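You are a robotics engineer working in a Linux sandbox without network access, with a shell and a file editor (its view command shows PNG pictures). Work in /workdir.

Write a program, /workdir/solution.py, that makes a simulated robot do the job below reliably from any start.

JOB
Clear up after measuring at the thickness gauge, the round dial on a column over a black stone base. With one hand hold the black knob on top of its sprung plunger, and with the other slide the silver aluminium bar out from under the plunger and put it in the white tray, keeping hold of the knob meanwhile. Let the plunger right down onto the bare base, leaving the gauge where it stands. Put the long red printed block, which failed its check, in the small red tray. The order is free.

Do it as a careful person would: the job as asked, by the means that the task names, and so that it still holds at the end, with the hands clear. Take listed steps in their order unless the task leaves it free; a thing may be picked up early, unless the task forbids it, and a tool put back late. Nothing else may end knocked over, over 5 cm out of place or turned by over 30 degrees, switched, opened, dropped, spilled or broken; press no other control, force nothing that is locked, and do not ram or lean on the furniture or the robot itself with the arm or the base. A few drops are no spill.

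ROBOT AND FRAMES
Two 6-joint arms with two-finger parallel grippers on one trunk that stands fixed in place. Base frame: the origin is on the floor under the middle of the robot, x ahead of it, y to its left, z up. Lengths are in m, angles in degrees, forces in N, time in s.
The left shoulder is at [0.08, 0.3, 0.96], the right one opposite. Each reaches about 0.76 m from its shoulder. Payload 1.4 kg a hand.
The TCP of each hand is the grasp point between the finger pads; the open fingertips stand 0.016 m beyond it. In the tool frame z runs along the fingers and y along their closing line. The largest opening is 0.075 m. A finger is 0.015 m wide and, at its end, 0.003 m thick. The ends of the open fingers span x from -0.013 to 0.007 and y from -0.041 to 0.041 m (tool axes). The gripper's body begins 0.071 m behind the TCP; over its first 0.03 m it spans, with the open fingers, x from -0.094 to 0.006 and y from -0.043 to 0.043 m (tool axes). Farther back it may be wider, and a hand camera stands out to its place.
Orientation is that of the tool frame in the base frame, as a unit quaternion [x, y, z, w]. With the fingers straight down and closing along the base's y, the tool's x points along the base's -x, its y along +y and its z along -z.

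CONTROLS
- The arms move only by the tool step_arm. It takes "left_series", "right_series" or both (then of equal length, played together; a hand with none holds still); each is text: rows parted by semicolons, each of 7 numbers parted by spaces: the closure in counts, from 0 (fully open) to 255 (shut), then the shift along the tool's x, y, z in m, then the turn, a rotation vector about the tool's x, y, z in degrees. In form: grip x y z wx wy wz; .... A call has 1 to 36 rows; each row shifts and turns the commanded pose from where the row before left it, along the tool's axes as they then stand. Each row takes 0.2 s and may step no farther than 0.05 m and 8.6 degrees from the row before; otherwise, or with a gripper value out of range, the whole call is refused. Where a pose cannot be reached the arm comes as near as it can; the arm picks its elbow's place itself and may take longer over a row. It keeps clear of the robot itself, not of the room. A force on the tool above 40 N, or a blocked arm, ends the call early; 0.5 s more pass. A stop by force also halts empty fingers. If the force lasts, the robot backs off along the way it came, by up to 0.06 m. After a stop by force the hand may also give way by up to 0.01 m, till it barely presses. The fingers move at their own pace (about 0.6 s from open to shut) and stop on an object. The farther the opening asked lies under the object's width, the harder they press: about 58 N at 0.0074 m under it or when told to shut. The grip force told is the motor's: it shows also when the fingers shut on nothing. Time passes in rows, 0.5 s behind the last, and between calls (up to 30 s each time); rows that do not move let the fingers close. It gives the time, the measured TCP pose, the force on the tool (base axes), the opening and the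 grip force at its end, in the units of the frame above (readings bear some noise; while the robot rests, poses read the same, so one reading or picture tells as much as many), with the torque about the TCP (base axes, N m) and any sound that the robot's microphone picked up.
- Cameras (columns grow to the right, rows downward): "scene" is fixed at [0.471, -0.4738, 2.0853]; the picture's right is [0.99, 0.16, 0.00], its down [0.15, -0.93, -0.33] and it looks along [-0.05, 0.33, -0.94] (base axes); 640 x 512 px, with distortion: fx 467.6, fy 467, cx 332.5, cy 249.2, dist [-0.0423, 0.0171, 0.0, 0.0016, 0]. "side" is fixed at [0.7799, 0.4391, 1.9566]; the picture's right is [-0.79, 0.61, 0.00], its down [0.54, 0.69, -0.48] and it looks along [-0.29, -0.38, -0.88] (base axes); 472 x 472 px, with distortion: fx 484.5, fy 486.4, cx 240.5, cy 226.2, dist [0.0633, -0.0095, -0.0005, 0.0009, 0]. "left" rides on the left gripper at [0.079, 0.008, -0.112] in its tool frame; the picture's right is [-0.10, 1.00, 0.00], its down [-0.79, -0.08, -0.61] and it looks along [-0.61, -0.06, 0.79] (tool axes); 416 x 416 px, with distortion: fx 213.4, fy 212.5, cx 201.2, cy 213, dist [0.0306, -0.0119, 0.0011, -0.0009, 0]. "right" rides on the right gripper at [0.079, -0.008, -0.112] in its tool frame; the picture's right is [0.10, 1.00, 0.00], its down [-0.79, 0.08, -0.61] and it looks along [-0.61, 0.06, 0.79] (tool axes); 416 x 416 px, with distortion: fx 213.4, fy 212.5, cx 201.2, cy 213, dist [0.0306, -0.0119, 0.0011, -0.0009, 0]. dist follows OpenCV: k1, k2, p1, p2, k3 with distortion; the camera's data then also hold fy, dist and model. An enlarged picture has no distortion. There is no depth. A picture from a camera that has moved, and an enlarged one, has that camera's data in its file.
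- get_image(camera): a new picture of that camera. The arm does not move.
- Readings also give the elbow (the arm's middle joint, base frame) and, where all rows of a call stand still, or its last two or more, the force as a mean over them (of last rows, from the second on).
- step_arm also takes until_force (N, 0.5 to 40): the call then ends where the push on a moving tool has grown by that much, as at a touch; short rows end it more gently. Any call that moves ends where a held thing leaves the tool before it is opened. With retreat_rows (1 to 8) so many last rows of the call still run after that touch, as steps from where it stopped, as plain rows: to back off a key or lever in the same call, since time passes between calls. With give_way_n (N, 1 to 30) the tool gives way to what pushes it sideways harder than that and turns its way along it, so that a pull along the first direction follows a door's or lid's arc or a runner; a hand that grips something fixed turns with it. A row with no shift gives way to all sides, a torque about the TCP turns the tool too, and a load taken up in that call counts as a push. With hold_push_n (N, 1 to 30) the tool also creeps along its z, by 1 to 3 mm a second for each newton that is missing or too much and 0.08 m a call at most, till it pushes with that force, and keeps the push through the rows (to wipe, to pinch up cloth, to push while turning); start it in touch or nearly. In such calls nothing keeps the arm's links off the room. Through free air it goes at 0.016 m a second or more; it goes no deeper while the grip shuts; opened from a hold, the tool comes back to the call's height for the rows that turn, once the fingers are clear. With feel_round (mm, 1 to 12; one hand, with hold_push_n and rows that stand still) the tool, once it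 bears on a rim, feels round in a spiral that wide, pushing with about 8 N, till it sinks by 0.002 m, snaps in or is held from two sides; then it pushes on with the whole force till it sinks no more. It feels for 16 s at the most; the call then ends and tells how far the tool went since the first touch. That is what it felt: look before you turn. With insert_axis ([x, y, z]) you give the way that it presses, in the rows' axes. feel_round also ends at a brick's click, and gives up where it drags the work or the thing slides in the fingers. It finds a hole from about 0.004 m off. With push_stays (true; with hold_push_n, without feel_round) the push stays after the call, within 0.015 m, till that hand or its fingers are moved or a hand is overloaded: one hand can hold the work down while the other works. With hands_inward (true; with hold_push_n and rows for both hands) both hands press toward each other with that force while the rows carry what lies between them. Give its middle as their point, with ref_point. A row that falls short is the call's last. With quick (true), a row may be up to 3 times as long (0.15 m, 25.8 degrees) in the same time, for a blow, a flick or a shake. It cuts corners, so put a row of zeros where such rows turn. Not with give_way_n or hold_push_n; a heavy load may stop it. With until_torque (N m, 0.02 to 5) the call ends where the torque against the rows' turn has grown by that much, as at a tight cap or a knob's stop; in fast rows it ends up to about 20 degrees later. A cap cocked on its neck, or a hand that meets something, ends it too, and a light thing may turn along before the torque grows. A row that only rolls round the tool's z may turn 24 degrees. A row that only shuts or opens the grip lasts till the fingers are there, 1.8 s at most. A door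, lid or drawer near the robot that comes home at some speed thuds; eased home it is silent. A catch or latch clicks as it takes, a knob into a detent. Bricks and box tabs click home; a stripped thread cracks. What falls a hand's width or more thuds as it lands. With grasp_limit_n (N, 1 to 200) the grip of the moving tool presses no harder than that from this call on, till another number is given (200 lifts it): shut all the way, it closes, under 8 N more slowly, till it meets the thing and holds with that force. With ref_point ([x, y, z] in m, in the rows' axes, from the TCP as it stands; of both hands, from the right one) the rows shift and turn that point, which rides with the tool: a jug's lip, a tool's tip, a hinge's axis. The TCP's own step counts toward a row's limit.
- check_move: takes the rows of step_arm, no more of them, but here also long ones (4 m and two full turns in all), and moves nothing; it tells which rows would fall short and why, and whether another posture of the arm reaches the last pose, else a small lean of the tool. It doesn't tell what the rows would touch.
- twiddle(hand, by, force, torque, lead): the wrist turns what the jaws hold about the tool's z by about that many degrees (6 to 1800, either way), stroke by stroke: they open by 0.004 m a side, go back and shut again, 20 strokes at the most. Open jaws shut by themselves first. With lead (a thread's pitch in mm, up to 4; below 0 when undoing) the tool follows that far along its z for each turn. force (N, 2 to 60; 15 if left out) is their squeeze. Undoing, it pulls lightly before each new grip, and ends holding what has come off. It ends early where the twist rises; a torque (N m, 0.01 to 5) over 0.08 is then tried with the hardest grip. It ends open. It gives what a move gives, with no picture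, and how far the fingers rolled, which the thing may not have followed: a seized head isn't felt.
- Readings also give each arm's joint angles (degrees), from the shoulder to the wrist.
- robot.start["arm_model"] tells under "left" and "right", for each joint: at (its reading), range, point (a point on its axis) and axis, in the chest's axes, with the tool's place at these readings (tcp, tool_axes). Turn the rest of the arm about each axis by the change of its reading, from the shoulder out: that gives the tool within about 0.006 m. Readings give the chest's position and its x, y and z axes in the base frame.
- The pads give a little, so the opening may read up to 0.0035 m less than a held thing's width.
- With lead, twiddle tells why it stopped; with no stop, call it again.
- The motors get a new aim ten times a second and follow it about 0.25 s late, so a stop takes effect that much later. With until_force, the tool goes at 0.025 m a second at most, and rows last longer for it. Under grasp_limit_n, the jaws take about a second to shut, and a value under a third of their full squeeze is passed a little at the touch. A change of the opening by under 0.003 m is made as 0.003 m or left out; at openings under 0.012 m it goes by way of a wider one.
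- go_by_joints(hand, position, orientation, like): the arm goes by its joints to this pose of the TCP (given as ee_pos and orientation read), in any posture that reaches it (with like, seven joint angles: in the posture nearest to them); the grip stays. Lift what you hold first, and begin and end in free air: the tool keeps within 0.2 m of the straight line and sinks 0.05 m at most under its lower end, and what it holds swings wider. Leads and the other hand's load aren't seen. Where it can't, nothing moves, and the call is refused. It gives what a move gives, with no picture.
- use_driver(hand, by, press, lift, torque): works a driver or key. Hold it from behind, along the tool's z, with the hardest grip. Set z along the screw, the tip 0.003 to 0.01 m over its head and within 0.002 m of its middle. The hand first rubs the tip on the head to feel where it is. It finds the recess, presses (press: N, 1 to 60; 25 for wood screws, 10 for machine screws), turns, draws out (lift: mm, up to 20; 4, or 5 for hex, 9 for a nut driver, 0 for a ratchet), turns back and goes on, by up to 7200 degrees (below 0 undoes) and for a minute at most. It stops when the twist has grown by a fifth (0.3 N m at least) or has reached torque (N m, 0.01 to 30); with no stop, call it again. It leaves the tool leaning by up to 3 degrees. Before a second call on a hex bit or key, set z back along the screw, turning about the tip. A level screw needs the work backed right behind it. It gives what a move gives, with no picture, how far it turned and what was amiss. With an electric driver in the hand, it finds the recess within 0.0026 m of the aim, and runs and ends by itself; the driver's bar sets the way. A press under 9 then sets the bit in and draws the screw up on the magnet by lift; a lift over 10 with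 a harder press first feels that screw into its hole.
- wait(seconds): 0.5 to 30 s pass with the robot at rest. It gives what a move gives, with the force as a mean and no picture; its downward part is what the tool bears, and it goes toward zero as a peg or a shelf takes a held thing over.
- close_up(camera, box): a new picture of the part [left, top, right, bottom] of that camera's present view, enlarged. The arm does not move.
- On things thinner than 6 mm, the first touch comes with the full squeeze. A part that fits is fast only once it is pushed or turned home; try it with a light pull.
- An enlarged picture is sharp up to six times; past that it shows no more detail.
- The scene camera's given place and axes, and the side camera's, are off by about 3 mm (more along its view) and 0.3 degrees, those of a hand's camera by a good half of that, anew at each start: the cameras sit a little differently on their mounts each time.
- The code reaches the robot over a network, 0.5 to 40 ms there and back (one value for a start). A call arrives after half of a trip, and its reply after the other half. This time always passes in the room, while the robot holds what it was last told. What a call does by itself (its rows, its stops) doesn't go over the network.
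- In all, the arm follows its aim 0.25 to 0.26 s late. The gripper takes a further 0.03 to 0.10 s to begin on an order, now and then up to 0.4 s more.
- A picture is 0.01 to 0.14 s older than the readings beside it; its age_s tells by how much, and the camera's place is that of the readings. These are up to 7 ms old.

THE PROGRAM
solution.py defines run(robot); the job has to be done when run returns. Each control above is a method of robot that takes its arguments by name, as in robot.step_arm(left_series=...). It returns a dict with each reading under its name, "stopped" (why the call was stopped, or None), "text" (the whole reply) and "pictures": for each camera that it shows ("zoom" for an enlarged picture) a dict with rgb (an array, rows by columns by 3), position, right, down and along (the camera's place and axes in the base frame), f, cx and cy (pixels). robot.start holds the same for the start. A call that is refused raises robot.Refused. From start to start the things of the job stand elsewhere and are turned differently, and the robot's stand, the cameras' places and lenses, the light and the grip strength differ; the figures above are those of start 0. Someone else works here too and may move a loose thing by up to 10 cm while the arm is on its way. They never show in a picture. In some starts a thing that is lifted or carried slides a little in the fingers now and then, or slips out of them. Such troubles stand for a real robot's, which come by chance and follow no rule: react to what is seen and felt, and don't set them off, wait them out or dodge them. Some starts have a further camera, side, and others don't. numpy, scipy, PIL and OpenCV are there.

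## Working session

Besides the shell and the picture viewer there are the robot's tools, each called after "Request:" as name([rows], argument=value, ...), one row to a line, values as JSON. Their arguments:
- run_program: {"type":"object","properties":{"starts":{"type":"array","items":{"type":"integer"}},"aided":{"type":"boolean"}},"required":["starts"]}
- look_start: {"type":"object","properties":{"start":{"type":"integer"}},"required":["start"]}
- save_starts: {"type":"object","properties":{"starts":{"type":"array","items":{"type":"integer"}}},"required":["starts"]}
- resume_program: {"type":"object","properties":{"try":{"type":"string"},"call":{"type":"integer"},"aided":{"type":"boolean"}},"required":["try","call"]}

Start 0 reads:
t: 0.0
left_ee_pos: [0.3975, 0.3028, 0.8858]
left_orientation: [0.0, 1.0, 0.004, 0.001]
left_contact_force: [0.9, -0.2, 0.3]
left_moment: [0.01, 0.02, 0.01]
left_grip_width: 0.075
left_grip_force: 0.0
left_joint angles: [-0.3, 26.7, 0.0, 93.1, 60.1, 90.4, -0.3]
left_elbow: [0.1989, 0.301, 1.1961]
right_ee_pos: [0.3971, -0.2998, 0.8847]
right_orientation: [-0.004, 1.0, -0.004, 0.001]
right_contact_force: [-0.2, -0.7, -0.3]
right_moment: [0.01, 0.0, 0.0]
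right_grip_width: 0.075
right_grip_force: 0.0
right_joint angles: [0.3, 26.7, 0.0, 93.4, 59.8, 90.4, -0.2]
right_elbow: [0.1991, -0.299, 1.196]
chest position: [0.0, -0.0001, 0.96]
chest axes: [[1.0, 0.0, 0.0], [0.0, 1.0, 0.0], [0.0, 0.0, 1.0]]
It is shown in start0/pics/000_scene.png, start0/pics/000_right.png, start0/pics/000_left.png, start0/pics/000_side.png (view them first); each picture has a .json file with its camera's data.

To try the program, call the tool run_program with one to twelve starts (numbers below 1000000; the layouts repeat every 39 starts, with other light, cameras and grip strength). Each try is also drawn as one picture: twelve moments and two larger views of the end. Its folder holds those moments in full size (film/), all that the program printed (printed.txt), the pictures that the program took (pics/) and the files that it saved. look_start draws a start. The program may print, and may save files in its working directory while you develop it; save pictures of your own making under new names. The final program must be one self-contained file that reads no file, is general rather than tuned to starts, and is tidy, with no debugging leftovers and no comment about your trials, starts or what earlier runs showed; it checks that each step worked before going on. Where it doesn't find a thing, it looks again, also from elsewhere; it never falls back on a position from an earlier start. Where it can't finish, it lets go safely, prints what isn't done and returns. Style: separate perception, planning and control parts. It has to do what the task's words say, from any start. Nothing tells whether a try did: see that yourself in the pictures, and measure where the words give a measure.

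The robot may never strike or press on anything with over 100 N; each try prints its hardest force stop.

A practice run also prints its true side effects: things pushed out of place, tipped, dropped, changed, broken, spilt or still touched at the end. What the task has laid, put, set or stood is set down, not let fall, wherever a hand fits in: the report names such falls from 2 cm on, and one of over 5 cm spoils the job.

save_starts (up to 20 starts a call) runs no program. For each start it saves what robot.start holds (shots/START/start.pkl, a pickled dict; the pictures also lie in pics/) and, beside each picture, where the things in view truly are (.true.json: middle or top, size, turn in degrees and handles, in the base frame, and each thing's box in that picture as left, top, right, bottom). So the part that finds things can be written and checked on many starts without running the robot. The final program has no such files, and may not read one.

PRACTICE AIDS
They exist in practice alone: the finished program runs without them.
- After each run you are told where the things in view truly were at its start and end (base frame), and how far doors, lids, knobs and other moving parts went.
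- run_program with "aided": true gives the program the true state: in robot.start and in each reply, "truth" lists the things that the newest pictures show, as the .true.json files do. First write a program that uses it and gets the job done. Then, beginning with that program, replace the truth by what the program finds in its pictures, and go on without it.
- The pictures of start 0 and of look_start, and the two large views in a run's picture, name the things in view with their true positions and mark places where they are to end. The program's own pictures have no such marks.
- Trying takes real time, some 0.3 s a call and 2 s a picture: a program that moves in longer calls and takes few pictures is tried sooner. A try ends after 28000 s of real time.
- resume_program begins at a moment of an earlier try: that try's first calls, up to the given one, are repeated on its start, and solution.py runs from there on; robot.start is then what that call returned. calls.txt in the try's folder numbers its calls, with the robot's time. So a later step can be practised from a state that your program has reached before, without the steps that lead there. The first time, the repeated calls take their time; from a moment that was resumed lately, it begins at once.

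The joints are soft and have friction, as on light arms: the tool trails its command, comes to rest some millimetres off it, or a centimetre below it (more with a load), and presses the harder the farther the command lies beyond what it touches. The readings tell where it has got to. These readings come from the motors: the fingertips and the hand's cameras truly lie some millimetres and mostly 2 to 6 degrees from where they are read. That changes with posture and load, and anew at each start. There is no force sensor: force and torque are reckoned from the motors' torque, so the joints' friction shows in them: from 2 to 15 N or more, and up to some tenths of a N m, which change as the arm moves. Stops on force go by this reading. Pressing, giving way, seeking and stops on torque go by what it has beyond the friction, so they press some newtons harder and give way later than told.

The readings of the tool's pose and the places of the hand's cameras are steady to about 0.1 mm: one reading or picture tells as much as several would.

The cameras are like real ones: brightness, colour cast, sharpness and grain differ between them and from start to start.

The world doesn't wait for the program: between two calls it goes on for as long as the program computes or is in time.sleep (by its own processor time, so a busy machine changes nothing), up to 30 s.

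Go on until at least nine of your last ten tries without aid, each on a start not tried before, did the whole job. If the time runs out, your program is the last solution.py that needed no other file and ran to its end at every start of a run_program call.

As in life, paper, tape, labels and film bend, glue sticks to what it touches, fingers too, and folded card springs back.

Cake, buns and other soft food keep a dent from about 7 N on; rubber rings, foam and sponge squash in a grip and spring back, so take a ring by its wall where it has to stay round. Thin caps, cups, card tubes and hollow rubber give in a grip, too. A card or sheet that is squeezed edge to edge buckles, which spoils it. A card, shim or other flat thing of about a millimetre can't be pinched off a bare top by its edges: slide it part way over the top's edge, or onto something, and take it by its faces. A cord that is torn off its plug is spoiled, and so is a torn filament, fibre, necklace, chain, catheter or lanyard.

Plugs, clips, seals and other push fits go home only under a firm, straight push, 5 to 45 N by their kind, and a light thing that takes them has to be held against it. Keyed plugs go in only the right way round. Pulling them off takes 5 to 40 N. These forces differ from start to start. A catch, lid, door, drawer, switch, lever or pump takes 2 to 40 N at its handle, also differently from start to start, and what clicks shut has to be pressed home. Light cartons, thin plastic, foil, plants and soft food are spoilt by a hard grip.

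```bash
cd /workdir; ls -laR . | head -50; cat start0/pics/*.json; nproc; free -g; python3 -V
```

```text
.:
total 16
drwxr-xr-x  4 agent agent 4096 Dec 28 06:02 .
drwxr-xr-x 22 root  root  4096 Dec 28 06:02 ..
drwxr-xr-x  2 agent agent 4096 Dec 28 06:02 pics
drwxr-xr-x  3 agent agent 4096 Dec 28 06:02 start0

./pics:
total 8
drwxr-xr-x 2 agent agent 4096 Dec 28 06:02 .
drwxr-xr-x 4 agent agent 4096 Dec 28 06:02 ..

./start0:
total 12
drwxr-xr-x 3 agent agent 4096 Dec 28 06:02 .
drwxr-xr-x 4 agent agent 4096 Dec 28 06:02 ..
drwxr-xr-x 2 agent agent 4096 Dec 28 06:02 pics

./start0/pics:
total 1360
drwxr-xr-x 2 agent agent   4096 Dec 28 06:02 .
drwxr-xr-x 3 agent agent   4096 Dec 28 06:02 ..
-rw-r--r-- 1 agent agent    278 Jan  1  1970 000_left.json
-rw-r--r-- 1 agent agent 262269 Jan  1  1970 000_left.png
-rw-r--r-- 1 agent agent    279 Jan  1  1970 000_right.json
-rw-r--r-- 1 agent agent 247063 Jan  1  1970 000_right.png
-rw-r--r-- 1 agent agent    271 Jan  1  1970 000_scene.json
-rw-r--r-- 1 agent agent 486175 Jan  1  1970 000_scene.png
-rw-r--r-- 1 agent agent    274 Jan  1  1970 000_side.json
-rw-r--r-- 1 agent agent 360857 Jan  1  1970 000_side.png
{"position": [0.3184, 0.3095, 0.9983], "right": [0.0978, 0.9952, 0.0069], "down": [0.7857, -0.0815, 0.6131], "along": [0.6108, -0.0546, -0.7899], "f": 213.4, "cx": 201.2, "cy": 213.0, "fy": 212.5, "dist": [0.0306, -0.0119, 0.0011, -0.0009, 0], "model": "radial", "age_s": 0.048}{"position": [0.3179, -0.3078, 0.9968], "right": [-0.1062, 0.9943, -0.0081], "down": [0.7852, 0.0889, 0.6128], "along": [0.6101, 0.0586, -0.7902], "f": 213.4, "cx": 201.2, "cy": 213.0, "fy": 212.5, "dist": [0.0306, -0.0119, 0.0011, -0.0009, 0], "model": "radial", "age_s": 0.021}{"position": [0.471, -0.4738, 2.0853], "right": [0.9868, 0.1618, 0.0],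 "down": [0.1525, -0.9303, -0.3336], "along": [-0.054, 0.3292, -0.9427], "f": 467.6, "cx": 332.5, "cy": 249.2, "fy": 467.0, "dist": [-0.0423, 0.0171, 0.0, 0.0016, 0], "model": "radial", "age_s": 0.067}{"position": [0.7799, 0.4391, 1.9566], "right": [-0.7888, 0.6146, 0.0], "down": [0.54, 0.693, -0.4776], "along": [-0.2936, -0.3768, -0.8786], "f": 484.5, "cx": 240.5, "cy": 226.2, "fy": 486.4, "dist": [0.0633, -0.0095, -0.0005, 0.0009, 0], "model": "radial", "age_s": 0.039}2
               total        used        free      shared  buff/cache   available
Mem:               3           0           3           0           0           3
Swap:              0           0           0
Python 3.13.15
```

View /workdir/start0/pics/000_scene.png

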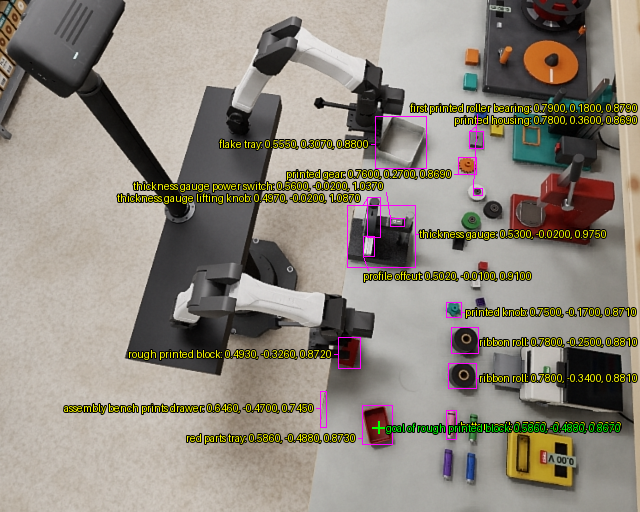

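View /workdir/start0/pics/000_side.png

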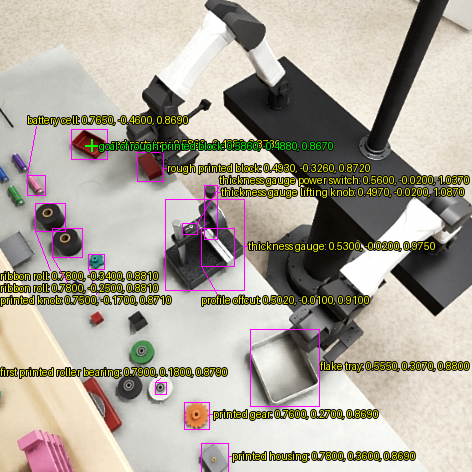

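View /workdir/start0/pics/000_left.png

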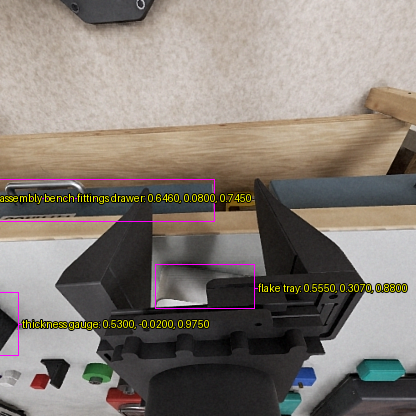

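View /workdir/start0/pics/000_right.png

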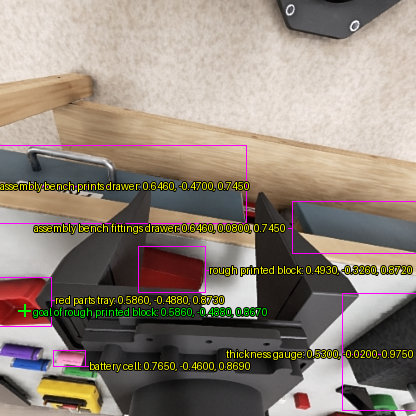

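Request:
save_starts(starts=[0,1,2,3,4,5,6,7,8,9,10,11,12,13,14,15,16,17,18,19])

```text
shots/0: start.pkl, pics/000_scene.true.json, pics/000_right.true.json, pics/000_left.true.json, pics/000_side.true.json
shots/1: start.pkl, pics/000_scene.true.json, pics/000_right.true.json, pics/000_left.true.json, pics/000_side.true.json
shots/2: start.pkl, pics/000_scene.true.json, pics/000_right.true.json, pics/000_left.true.json, pics/000_side.true.json
shots/3: start.pkl, pics/000_scene.true.json, pics/000_right.true.json, pics/000_left.true.json, pics/000_side.true.json
shots/4: start.pkl, pics/000_scene.true.json, pics/000_right.true.json, pics/000_left.true.json, pics/000_side.true.json
shots/5: start.pkl, pics/000_scene.true.json, pics/000_right.true.json, pics/000_left.true.json, pics/000_side.true.json
shots/6: start.pkl, pics/000_scene.true.json, pics/000_right.true.json, pics/000_left.true.json, pics/000_side.true.json
shots/7: start.pkl, pics/000_scene.true.json, pics/000_right.true.json, pics/000_left.true.json, pics/000_side.true.json
shots/8: start.pkl, pics/000_scene.true.json, pics/000_right.true.json, pics/000_left.true.json, pics/000_side.true.json
shots/9: start.pkl, pics/000_scene.true.json, pics/000_right.true.json, pics/000_left.true.json, pics/000_side.true.json
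shots/10: start.pkl, pics/000_scene.true.json, pics/000_right.true.json, pics/000_left.true.json, pics/000_side.true.json
shots/11: start.pkl, pics/000_scene.true.json, pics/000_right.true.json, pics/000_left.true.json, pics/000_side.true.json
shots/12: start.pkl, pics/000_scene.true.json, pics/000_right.true.json, pics/000_left.true.json, pics/000_side.true.json
shots/13: start.pkl, pics/000_scene.true.json, pics/000_right.true.json, pics/000_left.true.json, pics/000_side.true.json
shots/14: start.pkl, pics/000_scene.true.json, pics/000_right.true.json, pics/000_left.true.json, pics/000_side.true.json
shots/15: start.pkl, pics/000_scene.true.json, pics/000_right.true.json, pics/000_left.true.json, pics/000_side.true.json
shots/16: start.pkl, pics/000_scene.true.json, pics/000_right.true.json, pics/000_left.true.json, pics/000_side.true.json
shots/17: start.pkl, pics/000_scene.true.json, pics/000_right.true.json, pics/000_left.true.json, pics/000_side.true.json
shots/18: start.pkl, pics/000_scene.true.json, pics/000_right.true.json, pics/000_left.true.json, pics/000_side.true.json
shots/19: start.pkl, pics/000_scene.true.json, pics/000_right.true.json, pics/000_left.true.json, pics/000_side.true.json
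```

Request:
save_starts(starts=[20,21,22,23,24,25,26,27,28,29,30,31,32,33,34,35,36,37,38])

```text
shots/20: start.pkl, pics/000_scene.true.json, pics/000_right.true.json, pics/000_left.true.json, pics/000_side.true.json
shots/21: start.pkl, pics/000_scene.true.json, pics/000_right.true.json, pics/000_left.true.json, pics/000_side.true.json
shots/22: start.pkl, pics/000_scene.true.json, pics/000_right.true.json, pics/000_left.true.json, pics/000_side.true.json
shots/23: start.pkl, pics/000_scene.true.json, pics/000_right.true.json, pics/000_left.true.json, pics/000_side.true.json
shots/24: start.pkl, pics/000_scene.true.json, pics/000_right.true.json, pics/000_left.true.json, pics/000_side.true.json
shots/25: start.pkl, pics/000_scene.true.json, pics/000_right.true.json, pics/000_left.true.json, pics/000_side.true.json
shots/26: start.pkl, pics/000_scene.true.json, pics/000_right.true.json, pics/000_left.true.json, pics/000_side.true.json
shots/27: start.pkl, pics/000_scene.true.json, pics/000_right.true.json, pics/000_left.true.json, pics/000_side.true.json
shots/28: start.pkl, pics/000_scene.true.json, pics/000_right.true.json, pics/000_left.true.json, pics/000_side.true.json
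shots/29: start.pkl, pics/000_scene.true.json, pics/000_right.true.json, pics/000_left.true.json, pics/000_side.true.json
shots/30: start.pkl, pics/000_scene.true.json, pics/000_right.true.json, pics/000_left.true.json, pics/000_side.true.json
shots/31: start.pkl, pics/000_scene.true.json, pics/000_right.true.json, pics/000_left.true.json, pics/000_side.true.json
shots/32: start.pkl, pics/000_scene.true.json, pics/000_right.true.json, pics/000_left.true.json, pics/000_side.true.json
shots/33: start.pkl, pics/000_scene.true.json, pics/000_right.true.json, pics/000_left.true.json, pics/000_side.true.json
shots/34: start.pkl, pics/000_scene.true.json, pics/000_right.true.json, pics/000_left.true.json, pics/000_side.true.json
shots/35: start.pkl, pics/000_scene.true.json, pics/000_right.true.json, pics/000_left.true.json, pics/000_side.true.json
shots/36: start.pkl, pics/000_scene.true.json, pics/000_right.true.json, pics/000_left.true.json, pics/000_side.true.json
shots/37: start.pkl, pics/000_scene.true.json, pics/000_right.true.json, pics/000_left.true.json, pics/000_side.true.json
shots/38: start.pkl, pics/000_scene.true.json, pics/000_right.true.json, pics/000_left.true.json, pics/000_side.true.json
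```

```bash
cd /workdir; ls -R shots/0; cat shots/0/pics/000_scene.true.json; python3 -c "
import pickle
s=pickle.load(open('shots/0/start.pkl','rb'))
for k,v in s.items():
    if k=='pictures':
        for c,p in v.items(): print(c,{a:(b if a!='rgb' else b.shape) for a,b in p.items()})
    else: print(k,repr(v))
"; pip list 2>/dev/null
```

```text
shots/0:
pics
start.pkl

shots/0/pics:
000_left.json
000_left.png
000_left.true.json
000_right.json
000_right.png
000_right.true.json
000_scene.json
000_scene.png
000_scene.true.json
000_side.json
000_side.png
000_side.true.json
{"time_s": 0.0, "things": [{"name": "thickness gauge lifting knob", "centre": [0.497, -0.02, 1.087], "handles": [[0.497, -0.02, 1.124]], "moves": "slides", "axis": [0.0, 0.0, 1.0], "now": 0.0195, "shut_open": [0.0, 0.04], "box": [367, 197, 380, 237]}, {"name": "profile offcut", "centre": [0.502, -0.01, 0.91], "size": [0.12, 0.02, 0.02], "yaw": -90.0, "tilt": 0, "foot_top_z": [0.9, 0.92], "box": [363, 236, 374, 256]}, {"name": "flake tray", "centre": [0.555, 0.307, 0.88], "size": [0.11, 0.13, 0.04], "yaw": 165.0, "tilt": 0, "foot_top_z": [0.86, 0.9], "box": [375, 116, 426, 168]}, {"name": "rough printed block", "centre": [0.493, -0.326, 0.872], "size": [0.04, 0.07, 0.025], "yaw": -7.0, "tilt": 0, "foot_top_z": [0.86, 0.885], "box": [338, 337, 360, 368]}, {"name": "red parts tray", "centre": [0.586, -0.488, 0.873], "size": [0.08, 0.056, 0.026], "yaw": 111.0, "tilt": 0, "foot_top_z": [0.86, 0.886], "box": [362, 405, 392, 444]}, {"name": "thickness gauge", "centre": [0.53, -0.02, 0.975], "size": [0.11, 0.16, 0.23], "yaw": -90.0, "tilt": 0, "foot_top_z": [0.86, 1.09], "box": [347, 205, 415, 267]}, {"name": "assembly bench prints drawer", "centre": [0.646, -0.47, 0.745], "handles": [[0.45, -0.47, 0.75]], "moves":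 "slides", "axis": [-1.0, 0.0, 0.0], "now": 0.0, "shut_open": [0.0, 0.33], "box": [320, 391, 326, 427]}, {"name": "thickness gauge power switch", "centre": [0.56, -0.02, 1.037], "handles": [[0.568, -0.02, 1.043]], "moves": "turns", "axis": [0.0, 1.0, 0.0], "pivot": [0.56, -0.02, 1.035], "now": -12.0, "shut_open": [-12.0, 12.0], "box": [390, 218, 404, 226]}, {"name": "assembly bench fittings drawer", "centre": [0.646, 0.08, 0.745], "handles": [[0.45, 0.08, 0.75]], "moves": "slides", "axis": [-1.0, 0.0, 0.0], "now": 0.0, "shut_open": [0.0, 0.33]}, {"name": "printed gear", "centre": [0.76, 0.27, 0.869], "size": [0.052, 0.052, 0.018], "yaw": -90.0, "tilt": 0, "foot_top_z": [0.86, 0.878], "box": [458, 157, 476, 174]}, {"name": "printed knob", "centre": [0.75, -0.17, 0.871], "size": [0.038, 0.036, 0.022], "yaw": -90.0, "tilt": 0, "foot_top_z": [0.86, 0.882], "box": [446, 302, 461, 317]}, {"name": "ribbon roll", "centre": [0.78, -0.34, 0.881], "size": [0.06, 0.06, 0.042], "yaw": -90.0, "tilt": 0, "foot_top_z": [0.86, 0.902], "box": [448, 363, 476, 388]}, {"name": "ribbon roll", "centre": [0.78, -0.25, 0.881], "size": [0.06, 0.06, 0.042], "yaw": -90.0, "tilt": 0, "foot_top_z": [0.86, 0.902], "box": [451, 327, 478, 353]}, {"name": "printed housing", "centre": [0.78, 0.36, 0.869], "size": [0.05, 0.036, 0.018], "yaw": -90.0, "tilt": 0, "foot_top_z": [0.86, 0.878], "box": [469, 131, 483, 148]}, {"name": "battery cell", "centre": [0.765, -0.46, 0.869], "size": [0.065, 0.018, 0.018], "yaw": -90.0, "tilt": 0, "foot_top_z": [0.86, 0.878], "box": [446, 410, 456, 439]}, {"name": "first printed roller bearing", "centre": [0.79, 0.18, 0.879], "moves": "slides", "axis": [0.0, 0.0, -1.0], "now": 0.0, "shut_open": [0.0, 0.006], "box": [473, 188, 482, 195]}]}stopped None
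text 't: 0.0\nleft_ee_pos: [0.3975, 0.3028, 0.8858]\nleft_orientation: [0.0, 1.0, 0.004, 0.001]\nleft_contact_force: [0.9, -0.2, 0.3]\nleft_moment: [0.01, 0.02, 0.01]\nleft_grip_width: 0.075\nleft_grip_force: 0.0\nleft_joint angles: [-0.3, 26.7, 0.0, 93.1, 60.1, 90.4, -0.3]\nleft_elbow: [0.1989, 0.301, 1.1961]\nright_ee_pos: [0.3971, -0.2998, 0.8847]\nright_orientation: [-0.004, 1.0, -0.004, 0.001]\nright_contact_force: [-0.2, -0.7, -0.3]\nright_moment: [0.01, 0.0, 0.0]\nright_grip_width: 0.075\nright_grip_force: 0.0\nright_joint angles: [0.3, 26.7, 0.0, 93.4, 59.8, 90.4, -0.2]\nright_elbow: [0.1991, -0.299, 1.196]\nchest position: [0.0, -0.0001, 0.96]\nchest axes: [[1.0, 0.0, 0.0], [0.0, 1.0, 0.0], [0.0, 0.0, 1.0]]'
t 0.0
left_ee_pos [0.3975, 0.3028, 0.8858]
left_orientation [0.0, 1.0, 0.004, 0.001]
left_contact_force [0.9, -0.2, 0.3]
left_moment [0.01, 0.02, 0.01]
left_grip_width 0.075
left_grip_force 0.0
left_joint angles [-0.3, 26.7, 0.0, 93.1, 60.1, 90.4, -0.3]
left_elbow [0.1989, 0.301, 1.1961]
right_ee_pos [0.3971, -0.2998, 0.8847]
right_orientation [-0.004, 1.0, -0.004, 0.001]
right_contact_force [-0.2, -0.7, -0.3]
right_moment [0.01, 0.0, 0.0]
right_grip_width 0.075
right_grip_force 0.0
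right_joint angles [0.3, 26.7, 0.0, 93.4, 59.8, 90.4, -0.2]
right_elbow [0.1991, -0.299, 1.196]
chest position [0.0, -0.0001, 0.96]
chest axes [[1.0, 0.0, 0.0], [0.0, 1.0, 0.0], [0.0, 0.0, 1.0]]
scene {'position': array([ 0.471 , -0.4738,  2.0853]), 'right': array([0.9868, 0.1618, 0.    ]), 'down': array([ 0.1525, -0.9303, -0.3336]), 'along': array([-0.054 ,  0.3292, -0.9427]), 'f': 467.6, 'cx': 332.5, 'cy': 249.2, 'fy': 467.0, 'dist': array([-0.0423,  0.0171,  0.    ,  0.0016,  0.    ]), 'model': 'radial', 'age_s': 0.067, 'rgb': (512, 640, 3)}
right {'position': array([ 0.3179, -0.3078,  0.9968]), 'right': array([-0.1062,  0.9943, -0.0081]), 'down': array([0.7852, 0.0889, 0.6128]), 'along': array([ 0.6101,  0.0586, -0.7902]), 'f': 213.4, 'cx': 201.2, 'cy': 213.0, 'fy': 212.5, 'dist': array([ 0.0306, -0.0119,  0.0011, -0.0009,  0.    ]), 'model': 'radial', 'age_s': 0.021, 'rgb': (416, 416, 3)}
left {'position': array([0.3184, 0.3095, 0.9983]), 'right': array([0.0978, 0.9952, 0.0069]), 'down': array([ 0.7857, -0.0815,  0.6131]), 'along': array([ 0.6108, -0.0546, -0.7899]), 'f': 213.4, 'cx': 201.2, 'cy': 213.0, 'fy': 212.5, 'dist': array([ 0.0306, -0.0119,  0.0011, -0.0009,  0.    ]), 'model': 'radial', 'age_s': 0.048, 'rgb': (416, 416, 3)}
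side {'position': array([0.7799, 0.4391, 1.9566]), 'right': array([-0.7888,  0.6146,  0.    ]), 'down': array([ 0.54  ,  0.693 , -0.4776]), 'along': array([-0.2936, -0.3768, -0.8786]), 'f': 484.5, 'cx': 240.5, 'cy': 226.2, 'fy': 486.4, 'dist': array([ 0.0633, -0.0095, -0.0005,  0.0009,  0.    ]), 'model': 'radial', 'age_s': 0.039, 'rgb': (472, 472, 3)}
arm_model {'left': {'at': [-0.26, 26.71, 0.0, 93.09, 60.09, 90.4, -0.27], 'range': [[-148.0, 173.0], [-88.0, 118.0], [0.0, 0.0], [2.0, 175.0], [-88.0, 88.0], [2.0, 178.0], [-118.0, 118.0]], 'point': [[0.06, 0.3, -0.0409], [0.08, 0.3001, 0.0], [0.08, 0.3001, 0.0], [0.1986, 0.3006, 0.2358], [0.4411, 0.3017, 0.1662], [0.4807, 0.3019, 0.0922], [0.4413, 0.302, 0.0569]], 'axis': [[0.0, 0.0, -1.0], [-0.0045, 1.0, 0.0], [0.0, 0.0, 0.0], [-0.0045, 1.0, 0.0], [-0.0045, 1.0, 0.0], [1.0, 0.0045, 0.0019], [-0.0019, -0.007, 1.0]], 'slides': [False, False, False, False, False, False, False], 'tcp': [0.3975, 0.3029, -0.0742], 'tool_axes': [[-1.0, 0.0003, -0.0019], [0.0002, 1.0, 0.007], [0.0019, 0.007, -1.0]]}, 'right': {'at': [0.26, 26.7, 0.0, 93.38, 59.83, 90.44, -0.24], 'range': [[-148.0, 173.0], [-88.0, 118.0], [0.0, 0.0], [2.0, 175.0], [-88.0, 88.0], [2.0, 178.0], [-118.0, 118.0]], 'point': [[0.06, -0.3, -0.0409], [0.08, -0.2999, 0.0], [0.08, -0.2999, 0.0], [0.1986, -0.2993, 0.2359], [0.4407, -0.2983, 0.165], [0.4803, -0.2981, 0.0911], [0.4409, -0.2985, 0.0557]], 'axis': [[0.0, 0.0, 1.0], [-0.0045, 1.0, 0.0], [0.0, 0.0, 0.0], [-0.0045, 1.0, 0.0], [-0.0045, 1.0, 0.0], [-1.0, -0.0045, -0.0016], [0.0017, -0.0077, -1.0]], 'slides': [False, False, False, False, False, False, False], 'tcp': [0.3971, -0.2999, -0.0754], 'tool_axes': [[-1.0, -0.0088, -0.0016], [-0.0088, 0.9999, -0.0077], [0.0017, -0.0077, -1.0]]}}
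```

```bash
cd /workdir; cat > /tmp/tab.py <<'E'
import json,pickle,glob
for s in range(39):
    T={}
    for f in glob.glob(f'shots/{s}/pics/*.true.json'):
        for t in json.load(open(f))['things']: T[t['name']]=t
    st=pickle.load(open(f'shots/{s}/start.pkl','rb'))
    def g(n):
        if n not in T: return n+':--'
        t=T[n]
        return f"{t['centre']} {t.get('yaw',t.get('now'))}"
    print(s,'side' in st['pictures'],'G',g('thickness gauge'),'K',g('thickness gauge lifting knob'),'B',g('profile offcut'),T.get('profile offcut',{}).get('size'))
    print('     W',g('flake tray'),T.get('flake tray',{}).get('size'),'blk',g('rough printed block'),T.get('rough printed block',{}).get('size'),'R',g('red parts tray'),T.get('red parts tray',{}).get('size'))
    print('     ',st['left_ee_pos'],st['right_ee_pos'],st['chest position'],st['pictures']['scene']['position'],st['pictures']['scene']['rgb'].shape,st['pictures']['scene']['f'],st['pictures']['left']['rgb'].shape,st['pictures']['left']['f'])
E
python3 /tmp/tab.py
```

```text
0 True G [0.53, -0.02, 0.975] -90.0 K [0.497, -0.02, 1.087] 0.0195 B [0.502, -0.01, 0.91] -90.0 [0.12, 0.02, 0.02]
     W [0.555, 0.307, 0.88] 165.0 [0.11, 0.13, 0.04] blk [0.493, -0.326, 0.872] -7.0 [0.04, 0.07, 0.025] R [0.586, -0.488, 0.873] 111.0 [0.08, 0.056, 0.026]
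      [0.3975, 0.3028, 0.8858] [0.3971, -0.2998, 0.8847] [0.0, -0.0001, 0.96] [ 0.471  -0.4738  2.0853] (512, 640, 3) 467.6 (416, 416, 3) 213.4
1 True G [0.58, 0.03, 0.975] -90.0 K [0.547, 0.03, 1.087] 0.0195 B [0.552, 0.04, 0.91] -90.0 [0.12, 0.02, 0.02]
     W [0.576, 0.287, 0.88] 107.0 [0.11, 0.13, 0.04] blk [0.62, -0.092, 0.872] -135.0 [0.04, 0.07, 0.025] R [0.727, -0.277, 0.873] -67.0 [0.08, 0.056, 0.026]
      [0.3965, 0.2992, 0.8852] [0.3984, -0.3017, 0.8844] [0.0002, -0.0001, 0.9601] [ 0.655  -0.0907  2.0564] (512, 640, 3) 552.0 (416, 416, 3) 213.4
2 True G [0.53, -0.02, 0.975] -90.0 K [0.497, -0.02, 1.087] 0.0195 B [0.502, -0.01, 0.91] -90.0 [0.12, 0.02, 0.02]
     W [0.593, 0.198, 0.88] 78.0 [0.11, 0.13, 0.04] blk [0.626, -0.275, 0.872] 91.0 [0.04, 0.07, 0.025] R [0.614, -0.405, 0.873] 116.0 [0.08, 0.056, 0.026]
      [0.3978, 0.3021, 0.8857] [0.3971, -0.2997, 0.8847] [0.0001, -0.0001, 0.9601] [0.4256 0.0159 2.0824] (512, 640, 3) 541.2 (416, 416, 3) 213.4
3 True G [0.53, -0.02, 0.975] -90.0 K [0.497, -0.02, 1.087] 0.0195 B [0.502, -0.01, 0.91] -90.0 [0.12, 0.02, 0.02]
     W [0.552, 0.258, 0.88] -61.0 [0.11, 0.13, 0.04] blk [0.674, -0.244, 0.872] -173.0 [0.04, 0.07, 0.025] R [0.532, -0.374, 0.873] 4.0 [0.08, 0.056, 0.026]
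      [0.3988, 0.2982, 0.8858] [0.3979, -0.3021, 0.8846] [-0.0, 0.0, 0.9602] [ 0.3849 -0.3422  2.0313] (512, 640, 3) 543.2 (416, 416, 3) 213.4
4 True G [0.58, -0.32, 0.975] -90.0 K [0.547, -0.32, 1.087] 0.0195 B [0.552, -0.31, 0.91] -90.0 [0.12, 0.02, 0.02]
     W [0.699, -0.152, 0.88] -23.0 [0.11, 0.13, 0.04] blk [0.622, -0.587, 0.872] 72.0 [0.04, 0.07, 0.025] R [0.621, -0.712, 0.873] 180.0 [0.08, 0.056, 0.026]
      [0.3972, 0.2977, 0.8855] [0.3027, -0.2997, 0.8841] [-0.0001, -0.0, 0.9601] [ 0.1629 -0.0575  2.1278] (512, 640, 3) 652.3 (416, 416, 3) 213.4
5 True G [0.53, 0.08, 0.975] -90.0 K [0.497, 0.08, 1.087] 0.0195 B [0.502, 0.09, 0.91] -90.0 [0.12, 0.02, 0.02]
     W [0.563, 0.304, 0.88] 153.0 [0.11, 0.13, 0.04] blk [0.566, -0.276, 0.872] 180.0 [0.04, 0.07, 0.025] R [0.483, -0.324, 0.873] 174.0 [0.08, 0.056, 0.026]
      [0.3974, 0.3028, 0.885] [0.3995, -0.3025, 0.8844] [0.0, -0.0001, 0.9601] [ 0.7917 -0.6689  1.7077] (512, 640, 3) 493.3 (416, 416, 3) 213.4
6 True G [0.53, 0.08, 0.975] -90.0 K [0.497, 0.08, 1.087] 0.0195 B [0.502, 0.09, 0.91] -90.0 [0.12, 0.02, 0.02]
     W [0.562, 0.278, 0.88] -12.0 [0.11, 0.13, 0.04] blk [0.509, -0.079, 0.872] 138.0 [0.04, 0.07, 0.025] R [0.6, -0.394, 0.873] -129.0 [0.08, 0.056, 0.026]
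      [0.3962, 0.3027, 0.8859] [0.3971, -0.3033, 0.8843] [-0.0, 0.0002, 0.96] [ 0.1532 -0.1763  2.061 ] (512, 640, 3) 629.8 (416, 416, 3) 213.4
7 True G [0.53, -0.37, 0.975] -90.0 K [0.497, -0.37, 1.087] 0.0195 B [0.502, -0.36, 0.91] -90.0 [0.12, 0.02, 0.02]
     W [0.656, -0.219, 0.88] 177.0 [0.11, 0.13, 0.04] blk [0.665, -0.595, 0.872] -144.0 [0.04, 0.07, 0.025] R [0.596, -0.72, 0.873] -164.0 [0.08, 0.056, 0.026]
      [0.3949, 0.3012, 0.8894] [0.1913, -0.6281, 0.8903] [0.0, 0.0, 0.96] [ 0.2321 -0.2833  2.1878] (512, 640, 3) 560.8 (416, 416, 3) 213.4
8 True G [0.53, 0.03, 0.975] -90.0 K [0.497, 0.03, 1.087] 0.0195 B [0.502, 0.04, 0.91] -90.0 [0.12, 0.02, 0.02]
     W [0.586, 0.23, 0.88] -61.0 [0.11, 0.13, 0.04] blk [0.529, -0.163, 0.872] 106.0 [0.04, 0.07, 0.025] R [0.586, -0.379, 0.873] -69.0 [0.08, 0.056, 0.026]
      [0.3982, 0.3027, 0.8855] [0.3969, -0.2995, 0.8846] [-0.0001, 0.0, 0.96] [ 0.234  -0.1639  2.0719] (512, 640, 3) 672.7 (416, 416, 3) 213.4
9 True G [0.53, 0.03, 0.975] -90.0 K [0.497, 0.03, 1.087] 0.0195 B [0.502, 0.04, 0.91] -90.0 [0.12, 0.02, 0.02]
     W [0.597, 0.24, 0.88] -29.0 [0.11, 0.13, 0.04] blk [0.59, -0.21, 0.872] 160.0 [0.04, 0.07, 0.025] R [0.544, -0.462, 0.873] 17.0 [0.08, 0.056, 0.026]
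      [0.3964, 0.2976, 0.8862] [0.3981, -0.3033, 0.8835] [0.0001, -0.0001, 0.96] [ 0.3052 -0.2251  2.1171] (512, 640, 3) 563.2 (416, 416, 3) 213.4
10 True G [0.537, -0.354, 0.975] -135.0 K [0.514, -0.33, 1.087] 0.0195 B [0.525, -0.327, 0.91] -135.0 [0.12, 0.02, 0.02]
     W [0.774, -0.243, 0.88] -105.0 [0.11, 0.13, 0.04] blk [0.342, -0.53, 0.872] -74.0 [0.04, 0.07, 0.025] R [0.387, -0.694, 0.873] 164.0 [0.08, 0.056, 0.026]
      [0.3978, 0.3025, 0.8851] [0.3057, -0.3019, 0.8844] [-0.0001, -0.0, 0.9599] [ 0.2878 -0.1889  2.1994] (512, 640, 3) 635.1 (416, 416, 3) 213.4
11 True G [0.53, 0.03, 0.975] -90.0 K [0.497, 0.03, 1.087] 0.0195 B [0.502, 0.04, 0.91] -90.0 [0.12, 0.02, 0.02]
     W [0.629, 0.212, 0.88] -33.0 [0.11, 0.13, 0.04] blk [0.609, -0.094, 0.872] 47.0 [0.04, 0.07, 0.025] R [0.568, -0.402, 0.873] -78.0 [0.08, 0.056, 0.026]
      [0.3979, 0.3019, 0.8847] [0.3973, -0.3029, 0.8844] [0.0002, -0.0001, 0.96] [ 0.4297 -0.3465  2.0733] (512, 640, 3) 520.2 (416, 416, 3) 213.4
12 True G [0.53, 0.03, 0.975] -90.0 K [0.497, 0.03, 1.087] 0.0195 B [0.502, 0.04, 0.91] -90.0 [0.12, 0.02, 0.02]
     W [0.637, 0.346, 0.88] -78.0 [0.11, 0.13, 0.04] blk [0.545, -0.214, 0.872] -180.0 [0.04, 0.07, 0.025] R [0.541, -0.359, 0.873] -6.0 [0.08, 0.056, 0.026]
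      [0.3976, 0.3031, 0.8845] [0.3974, -0.3029, 0.8845] [-0.0001, 0.0001, 0.9599] [ 0.5978 -0.0784  2.1284] (512, 640, 3) 609.7 (416, 416, 3) 213.4
13 True G [0.679, -0.424, 0.975] -135.0 K [0.655, -0.401, 1.087] 0.0195 B [0.666, -0.398, 0.91] -135.0 [0.12, 0.02, 0.02]
     W [0.827, -0.245, 0.88] -109.0 [0.11, 0.13, 0.04] blk [0.41, -0.683, 0.872] 41.0 [0.04, 0.07, 0.025] R [0.508, -0.791, 0.873] 133.0 [0.08, 0.056, 0.026]
      [0.3997, 0.3023, 0.8854] [0.3983, -0.2969, 0.8841] [-0.0002, -0.0002, 0.96] [ 0.2342 -0.0522  2.1986] (512, 640, 3) 514.7 (416, 416, 3) 213.4
14 True G [0.53, -0.02, 0.975] -90.0 K [0.497, -0.02, 1.087] 0.0195 B [0.502, -0.01, 0.91] -90.0 [0.12, 0.02, 0.02]
     W [0.525, 0.32, 0.88] 105.0 [0.11, 0.13, 0.04] blk [0.578, -0.208, 0.872] -82.0 [0.04, 0.07, 0.025] R [0.56, -0.471, 0.873] 167.0 [0.08, 0.056, 0.026]
      [0.3965, 0.3014, 0.8853] [0.3979, -0.3018, 0.8846] [-0.0, -0.0001, 0.9601] [ 0.7426 -0.3113  2.0688] (512, 640, 3) 546.0 (416, 416, 3) 213.4
15 True G [0.53, 0.08, 0.975] -90.0 K [0.497, 0.08, 1.087] 0.0195 B [0.502, 0.09, 0.91] -90.0 [0.12, 0.02, 0.02]
     W [0.526, 0.38, 0.88] 68.0 [0.11, 0.13, 0.04] blk [0.641, -0.085, 0.872] 30.0 [0.04, 0.07, 0.025] R [0.546, -0.327, 0.873] -75.0 [0.08, 0.056, 0.026]
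      [0.3983, 0.2994, 0.8854] [0.3971, -0.2998, 0.8846] [0.0002, 0.0001, 0.9599] [0.4693 0.4036 2.0464] (512, 640, 3) 494.7 (416, 416, 3) 213.4
16 True G [0.58, 0.08, 0.975] -90.0 K [0.547, 0.08, 1.087] 0.0195 B [0.552, 0.09, 0.91] -90.0 [0.12, 0.02, 0.02]
     W [0.555, 0.403, 0.88] 107.0 [0.11, 0.13, 0.04] blk [0.576, -0.189, 0.872] 139.0 [0.04, 0.07, 0.025] R [0.697, -0.198, 0.873] 77.0 [0.08, 0.056, 0.026]
      [0.3972, 0.2992, 0.885] [0.3942, -0.3014, 0.884] [0.0001, -0.0, 0.96] [0.3923 0.3177 2.0616] (512, 640, 3) 548.5 (416, 416, 3) 213.4
17 True G thickness gauge:-- K [0.597, -0.37, 1.087] 0.0195 B [0.602, -0.36, 0.91] -90.0 [0.12, 0.02, 0.02]
     W [0.656, -0.075, 0.88] 99.0 [0.11, 0.13, 0.04] blk [0.704, -0.662, 0.872] -157.0 [0.04, 0.07, 0.025] R [0.592, -0.74, 0.873] 117.0 [0.08, 0.056, 0.026]
      [0.3984, 0.2976, 0.8857] [0.1881, -0.6273, 0.8816] [0.0001, 0.0001, 0.9601] [ 0.3454 -0.359   2.2093] (512, 640, 3) 564.2 (416, 416, 3) 213.4
18 True G [0.53, 0.03, 0.975] -90.0 K [0.497, 0.03, 1.087] 0.0195 B [0.502, 0.04, 0.91] -90.0 [0.12, 0.02, 0.02]
     W [0.682, 0.194, 0.88] 178.0 [0.11, 0.13, 0.04] blk [0.561, -0.161, 0.872] 48.0 [0.04, 0.07, 0.025] R [0.61, -0.265, 0.873] -57.0 [0.08, 0.056, 0.026]
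      [0.3986, 0.3031, 0.8858] [0.3993, -0.3018, 0.8844] [-0.0, 0.0001, 0.96] [0.3021 0.1698 2.0147] (512, 640, 3) 673.7 (416, 416, 3) 213.4
19 True G [0.53, -0.02, 0.975] -90.0 K [0.497, -0.02, 1.087] 0.0195 B [0.502, -0.01, 0.91] -90.0 [0.12, 0.02, 0.02]
     W [0.582, 0.236, 0.88] -84.0 [0.11, 0.13, 0.04] blk [0.646, -0.352, 0.872] 164.0 [0.04, 0.07, 0.025] R [0.607, -0.247, 0.873] 15.0 [0.08, 0.056, 0.026]
      [0.3934, 0.3023, 0.8888] [0.3969, -0.2998, 0.8846] [0.0001, 0.0001, 0.9599] [0.1382 0.1256 2.0013] (512, 640, 3) 673.7 (416, 416, 3) 213.4
20 True G [0.53, 0.03, 0.975] -90.0 K [0.497, 0.03, 1.087] 0.0195 B [0.502, 0.04, 0.91] -90.0 [0.12, 0.02, 0.02]
     W [0.559, 0.386, 0.88] 169.0 [0.11, 0.13, 0.04] blk [0.537, -0.241, 0.872] -32.0 [0.04, 0.07, 0.025] R [0.53, -0.349, 0.873] -124.0 [0.08, 0.056, 0.026]
      [0.3978, 0.3032, 0.8855] [0.3937, -0.3027, 0.8843] [-0.0002, 0.0001, 0.9601] [ 0.3486 -0.2486  2.0989] (512, 640, 3) 507.9 (416, 416, 3) 213.4
21 True G [0.53, 0.03, 0.975] -90.0 K [0.497, 0.03, 1.087] 0.0195 B [0.502, 0.04, 0.91] -90.0 [0.12, 0.02, 0.02]
     W [0.554, 0.409, 0.88] -83.0 [0.11, 0.13, 0.04] blk [0.677, -0.142, 0.872] -79.0 [0.04, 0.07, 0.025] R [0.67, -0.318, 0.873] 160.0 [0.08, 0.056, 0.026]
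      [0.3988, 0.2995, 0.8856] [0.3966, -0.3027, 0.8843] [-0.0, -0.0, 0.96] [0.3195 0.2179 2.0965] (512, 640, 3) 558.5 (416, 416, 3) 213.4
22 True G [0.58, 0.03, 0.975] -90.0 K [0.547, 0.03, 1.087] 0.0195 B [0.552, 0.04, 0.91] -90.0 [0.12, 0.02, 0.02]
     W [0.676, 0.372, 0.88] 118.0 [0.11, 0.13, 0.04] blk [0.562, -0.161, 0.872] 113.0 [0.04, 0.07, 0.025] R [0.643, -0.415, 0.873] -54.0 [0.08, 0.056, 0.026]
      [0.3981, 0.2979, 0.8852] [0.3991, -0.2996, 0.885] [-0.0001, -0.0, 0.96] [ 0.4803 -0.3392  2.1253] (512, 640, 3) 486.6 (416, 416, 3) 213.4
23 True G [0.58, 0.03, 0.975] -90.0 K [0.547, 0.03, 1.087] 0.0195 B [0.552, 0.04, 0.91] -90.0 [0.12, 0.02, 0.02]
     W [0.641, 0.369, 0.88] -176.0 [0.11, 0.13, 0.04] blk [0.649, -0.214, 0.872] -66.0 [0.04, 0.07, 0.025] R [0.701, -0.375, 0.873] 168.0 [0.08, 0.056, 0.026]
      [0.3977, 0.3029, 0.8857] [0.3976, -0.3033, 0.8846] [0.0, 0.0, 0.9601] [0.4425 0.3395 2.0766] (512, 640, 3) 505.3 (416, 416, 3) 213.4
24 True G [0.58, 0.03, 0.975] -90.0 K [0.547, 0.03, 1.087] 0.0195 B [0.552, 0.04, 0.91] -90.0 [0.12, 0.02, 0.02]
     W [0.619, 0.222, 0.88] 143.0 [0.11, 0.13, 0.04] blk [0.602, -0.155, 0.872] -86.0 [0.04, 0.07, 0.025] R [0.659, -0.432, 0.873] 145.0 [0.08, 0.056, 0.026]
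      [0.3974, 0.2972, 0.8854] [0.3978, -0.303, 0.8844] [0.0001, -0.0001, 0.9599] [ 0.3373 -0.3126  2.0766] (512, 640, 3) 591.5 (416, 416, 3) 213.4
25 True G [0.53, 0.03, 0.975] -90.0 K [0.497, 0.03, 1.087] 0.0195 B [0.502, 0.04, 0.91] -90.0 [0.12, 0.02, 0.02]
     W [0.542, 0.339, 0.88] 124.0 [0.11, 0.13, 0.04] blk [0.488, -0.167, 0.872] 157.0 [0.04, 0.07, 0.025] R [0.64, -0.257, 0.873] -7.0 [0.08, 0.056, 0.026]
      [0.3985, 0.2997, 0.8856] [0.3981, -0.3027, 0.8844] [-0.0, 0.0002, 0.9601] [0.3543 0.2475 2.0551] (512, 640, 3) 621.7 (416, 416, 3) 213.4
26 True G [0.53, -0.02, 0.975] -90.0 K [0.497, -0.02, 1.087] 0.0195 B [0.502, -0.01, 0.91] -90.0 [0.12, 0.02, 0.02]
     W [0.519, 0.282, 0.88] 152.0 [0.11, 0.13, 0.04] blk [0.581, -0.22, 0.872] -149.0 [0.04, 0.07, 0.025] R [0.621, -0.398, 0.873] -16.0 [0.08, 0.056, 0.026]
      [0.3972, 0.303, 0.8854] [0.3985, -0.2995, 0.8851] [0.0001, -0.0001, 0.9601] [0.2557 0.0414 2.0816] (512, 640, 3) 673.7 (416, 416, 3) 213.4
27 True G [0.58, 0.03, 0.975] -90.0 K [0.547, 0.03, 1.087] 0.0195 B [0.552, 0.04, 0.91] -90.0 [0.12, 0.02, 0.02]
     W [0.616, 0.287, 0.88] 130.0 [0.11, 0.13, 0.04] blk [0.591, -0.23, 0.872] -77.0 [0.04, 0.07, 0.025] R [0.672, -0.434, 0.873] 124.0 [0.08, 0.056, 0.026]
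      [0.3978, 0.2995, 0.885] [0.3973, -0.3027, 0.8844] [0.0, 0.0001, 0.96] [ 0.2567 -0.2739  2.0856] (512, 640, 3) 608.5 (416, 416, 3) 213.4
28 True G [0.53, -0.02, 0.975] -90.0 K [0.497, -0.02, 1.087] 0.0195 B [0.502, -0.01, 0.91] -90.0 [0.12, 0.02, 0.02]
     W [0.579, 0.306, 0.88] -98.0 [0.11, 0.13, 0.04] blk [0.549, -0.224, 0.872] -166.0 [0.04, 0.07, 0.025] R [0.611, -0.419, 0.873] -96.0 [0.08, 0.056, 0.026]
      [0.398, 0.3015, 0.8856] [0.3974, -0.2997, 0.8848] [0.0001, 0.0001, 0.9598] [0.3549 0.1878 2.104 ] (512, 640, 3) 636.2 (416, 416, 3) 213.4
29 True G [0.53, 0.08, 0.975] -90.0 K [0.497, 0.08, 1.087] 0.0195 B [0.502, 0.09, 0.91] -90.0 [0.12, 0.02, 0.02]
     W [0.659, 0.249, 0.88] -61.0 [0.11, 0.13, 0.04] blk [0.57, -0.141, 0.872] -102.0 [0.04, 0.07, 0.025] R [0.607, -0.349, 0.873] 172.0 [0.08, 0.056, 0.026]
      [0.3982, 0.3027, 0.8855] [0.3975, -0.3029, 0.8843] [0.0, 0.0002, 0.96] [ 0.612  -0.331   2.0552] (512, 640, 3) 541.6 (416, 416, 3) 213.4
30 True G [0.608, -0.283, 0.975] -135.0 K [0.585, -0.26, 1.087] 0.0195 B [0.596, -0.257, 0.91] -135.0 [0.12, 0.02, 0.02]
     W [0.779, -0.093, 0.88] 83.0 [0.11, 0.13, 0.04] blk [0.528, -0.522, 0.872] 133.0 [0.04, 0.07, 0.025] R [0.31, -0.625, 0.873] 171.0 [0.08, 0.056, 0.026]
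      [0.3983, 0.3011, 0.8854] [0.3975, -0.2989, 0.8843] [0.0, 0.0001, 0.9601] [0.1838 0.1559 2.0962] (512, 640, 3) 524.6 (416, 416, 3) 213.4
31 True G [0.53, 0.03, 0.975] -90.0 K [0.497, 0.03, 1.087] 0.0195 B [0.502, 0.04, 0.91] -90.0 [0.12, 0.02, 0.02]
     W [0.544, 0.303, 0.88] -75.0 [0.11, 0.13, 0.04] blk [0.483, -0.323, 0.872] -166.0 [0.04, 0.07, 0.025] R [0.606, -0.314, 0.873] -168.0 [0.08, 0.056, 0.026]
      [0.3982, 0.303, 0.8855] [0.3963, -0.3001, 0.8844] [-0.0001, 0.0001, 0.9603] [0.696  0.1284 2.0474] (512, 640, 3) 580.3 (416, 416, 3) 213.4
32 True G [0.58, -0.32, 0.975] -90.0 K [0.547, -0.32, 1.087] 0.0195 B [0.552, -0.31, 0.91] -90.0 [0.12, 0.02, 0.02]
     W [0.611, -0.04, 0.88] 111.0 [0.11, 0.13, 0.04] blk [0.554, -0.512, 0.872] 37.0 [0.04, 0.07, 0.025] R [0.647, -0.713, 0.873] 24.0 [0.08, 0.056, 0.026]
      [0.3984, 0.2971, 0.8859] [0.3069, -0.3012, 0.8844] [0.0, 0.0, 0.9599] [ 0.1577 -0.1298  2.1465] (512, 640, 3) 633.6 (416, 416, 3) 213.4
33 True G [0.53, 0.03, 0.975] -90.0 K [0.497, 0.03, 1.087] 0.0195 B [0.502, 0.04, 0.91] -90.0 [0.12, 0.02, 0.02]
     W [0.625, 0.262, 0.88] -119.0 [0.11, 0.13, 0.04] blk [0.525, -0.287, 0.872] -147.0 [0.04, 0.07, 0.025] R [0.589, -0.424, 0.873] -66.0 [0.08, 0.056, 0.026]
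      [0.397, 0.2983, 0.8859] [0.3978, -0.3002, 0.8845] [0.0001, 0.0, 0.9601] [ 0.4858 -0.4403  2.0679] (512, 640, 3) 510.0 (416, 416, 3) 213.4
34 True G [0.53, -0.02, 0.975] -90.0 K [0.497, -0.02, 1.087] 0.0195 B [0.502, -0.01, 0.91] -90.0 [0.12, 0.02, 0.02]
     W [0.62, 0.276, 0.88] 12.0 [0.11, 0.13, 0.04] blk [0.612, -0.182, 0.872] 164.0 [0.04, 0.07, 0.025] R [0.617, -0.382, 0.873] -120.0 [0.08, 0.056, 0.026]
      [0.3965, 0.2998, 0.8846] [0.3978, -0.3028, 0.8824] [-0.0001, 0.0001, 0.9601] [ 0.265  -0.0815  2.1031] (512, 640, 3) 651.4 (416, 416, 3) 213.4
35 True G [0.58, 0.08, 0.975] -90.0 K [0.547, 0.08, 1.087] 0.0195 B [0.552, 0.09, 0.91] -90.0 [0.12, 0.02, 0.02]
     W [0.55, 0.235, 0.88] 7.0 [0.11, 0.13, 0.04] blk [0.545, -0.209, 0.872] -153.0 [0.04, 0.07, 0.025] R [0.61, -0.419, 0.873] -89.0 [0.08, 0.056, 0.026]
      [0.3979, 0.3015, 0.8849] [0.3952, -0.2998, 0.8845] [-0.0001, 0.0001, 0.9598] [ 0.3808 -0.2585  2.07  ] (512, 640, 3) 540.3 (416, 416, 3) 213.4
36 True G [0.58, 0.08, 0.975] -90.0 K [0.547, 0.08, 1.087] 0.0195 B [0.552, 0.09, 0.91] -90.0 [0.12, 0.02, 0.02]
     W [0.677, 0.423, 0.88] 93.0 [0.11, 0.13, 0.04] blk [0.728, -0.179, 0.872] 60.0 [0.04, 0.07, 0.025] R [0.659, -0.312, 0.873] -65.0 [0.08, 0.056, 0.026]
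      [0.3969, 0.3001, 0.885] [0.3974, -0.3029, 0.8843] [-0.0001, -0.0001, 0.96] [ 0.7085 -0.2979  2.061 ] (512, 640, 3) 519.1 (416, 416, 3) 213.4
37 True G [0.53, 0.03, 0.975] -90.0 K [0.497, 0.03, 1.087] 0.0195 B [0.502, 0.04, 0.91] -90.0 [0.12, 0.02, 0.02]
     W [0.54, 0.391, 0.88] -69.0 [0.11, 0.13, 0.04] blk [0.551, -0.156, 0.872] -103.0 [0.04, 0.07, 0.025] R [0.513, -0.452, 0.873] 14.0 [0.08, 0.056, 0.026]
      [0.398, 0.3029, 0.886] [0.3973, -0.3011, 0.8844] [-0.0001, -0.0, 0.9599] [ 0.2766 -0.279   2.1341] (512, 640, 3) 492.1 (416, 416, 3) 213.4
38 True G [0.58, -0.02, 0.975] -90.0 K [0.547, -0.02, 1.087] 0.0195 B [0.552, -0.01, 0.91] -90.0 [0.12, 0.02, 0.02]
     W [0.665, 0.287, 0.88] 101.0 [0.11, 0.13, 0.04] blk [0.722, -0.261, 0.872] 140.0 [0.04, 0.07, 0.025] R [0.693, -0.372, 0.873] -20.0 [0.08, 0.056, 0.026]
      [0.3945, 0.3027, 0.8907] [0.3977, -0.2999, 0.8845] [0.0002, 0.0001, 0.96] [0.2643 0.0345 2.0765] (512, 640, 3) 673.7 (416, 416, 3) 213.4
```

```bash
cd /workdir; mkdir -p view; cat > /tmp/mont.py <<'E'
import pickle,sys,numpy as np,cv2
def mont(ss,cam,name):
    ims=[]
    for s in ss:
        st=pickle.load(open(f'shots/{s}/start.pkl','rb'))
        im=st['pictures'][cam]['rgb'].copy()
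        cv2.putText(im,str(s),(5,25),0,0.9,(255,0,255),2)
        ims.append(im)
    h=max(i.shape[0] for i in ims);w=max(i.shape[1] for i in ims)
    ims=[np.pad(i,((0,h-i.shape[0]),(0,w-i.shape[1]),(0,0))) for i in ims]
    rows=[np.hstack(ims[i:i+3]) for i in range(0,len(ims),3)]
    cv2.imwrite(name,np.vstack(rows)[:,:,::-1])
mont([1,4,5,7,10,13],'scene','view/m1.png')
mont([17,30,32,19,15,36],'scene','view/m2.png')
mont([1,4,5,7,10,13],'side','view/m3.png')
E
python3 /tmp/mont.py
```

```text
(no output)
```

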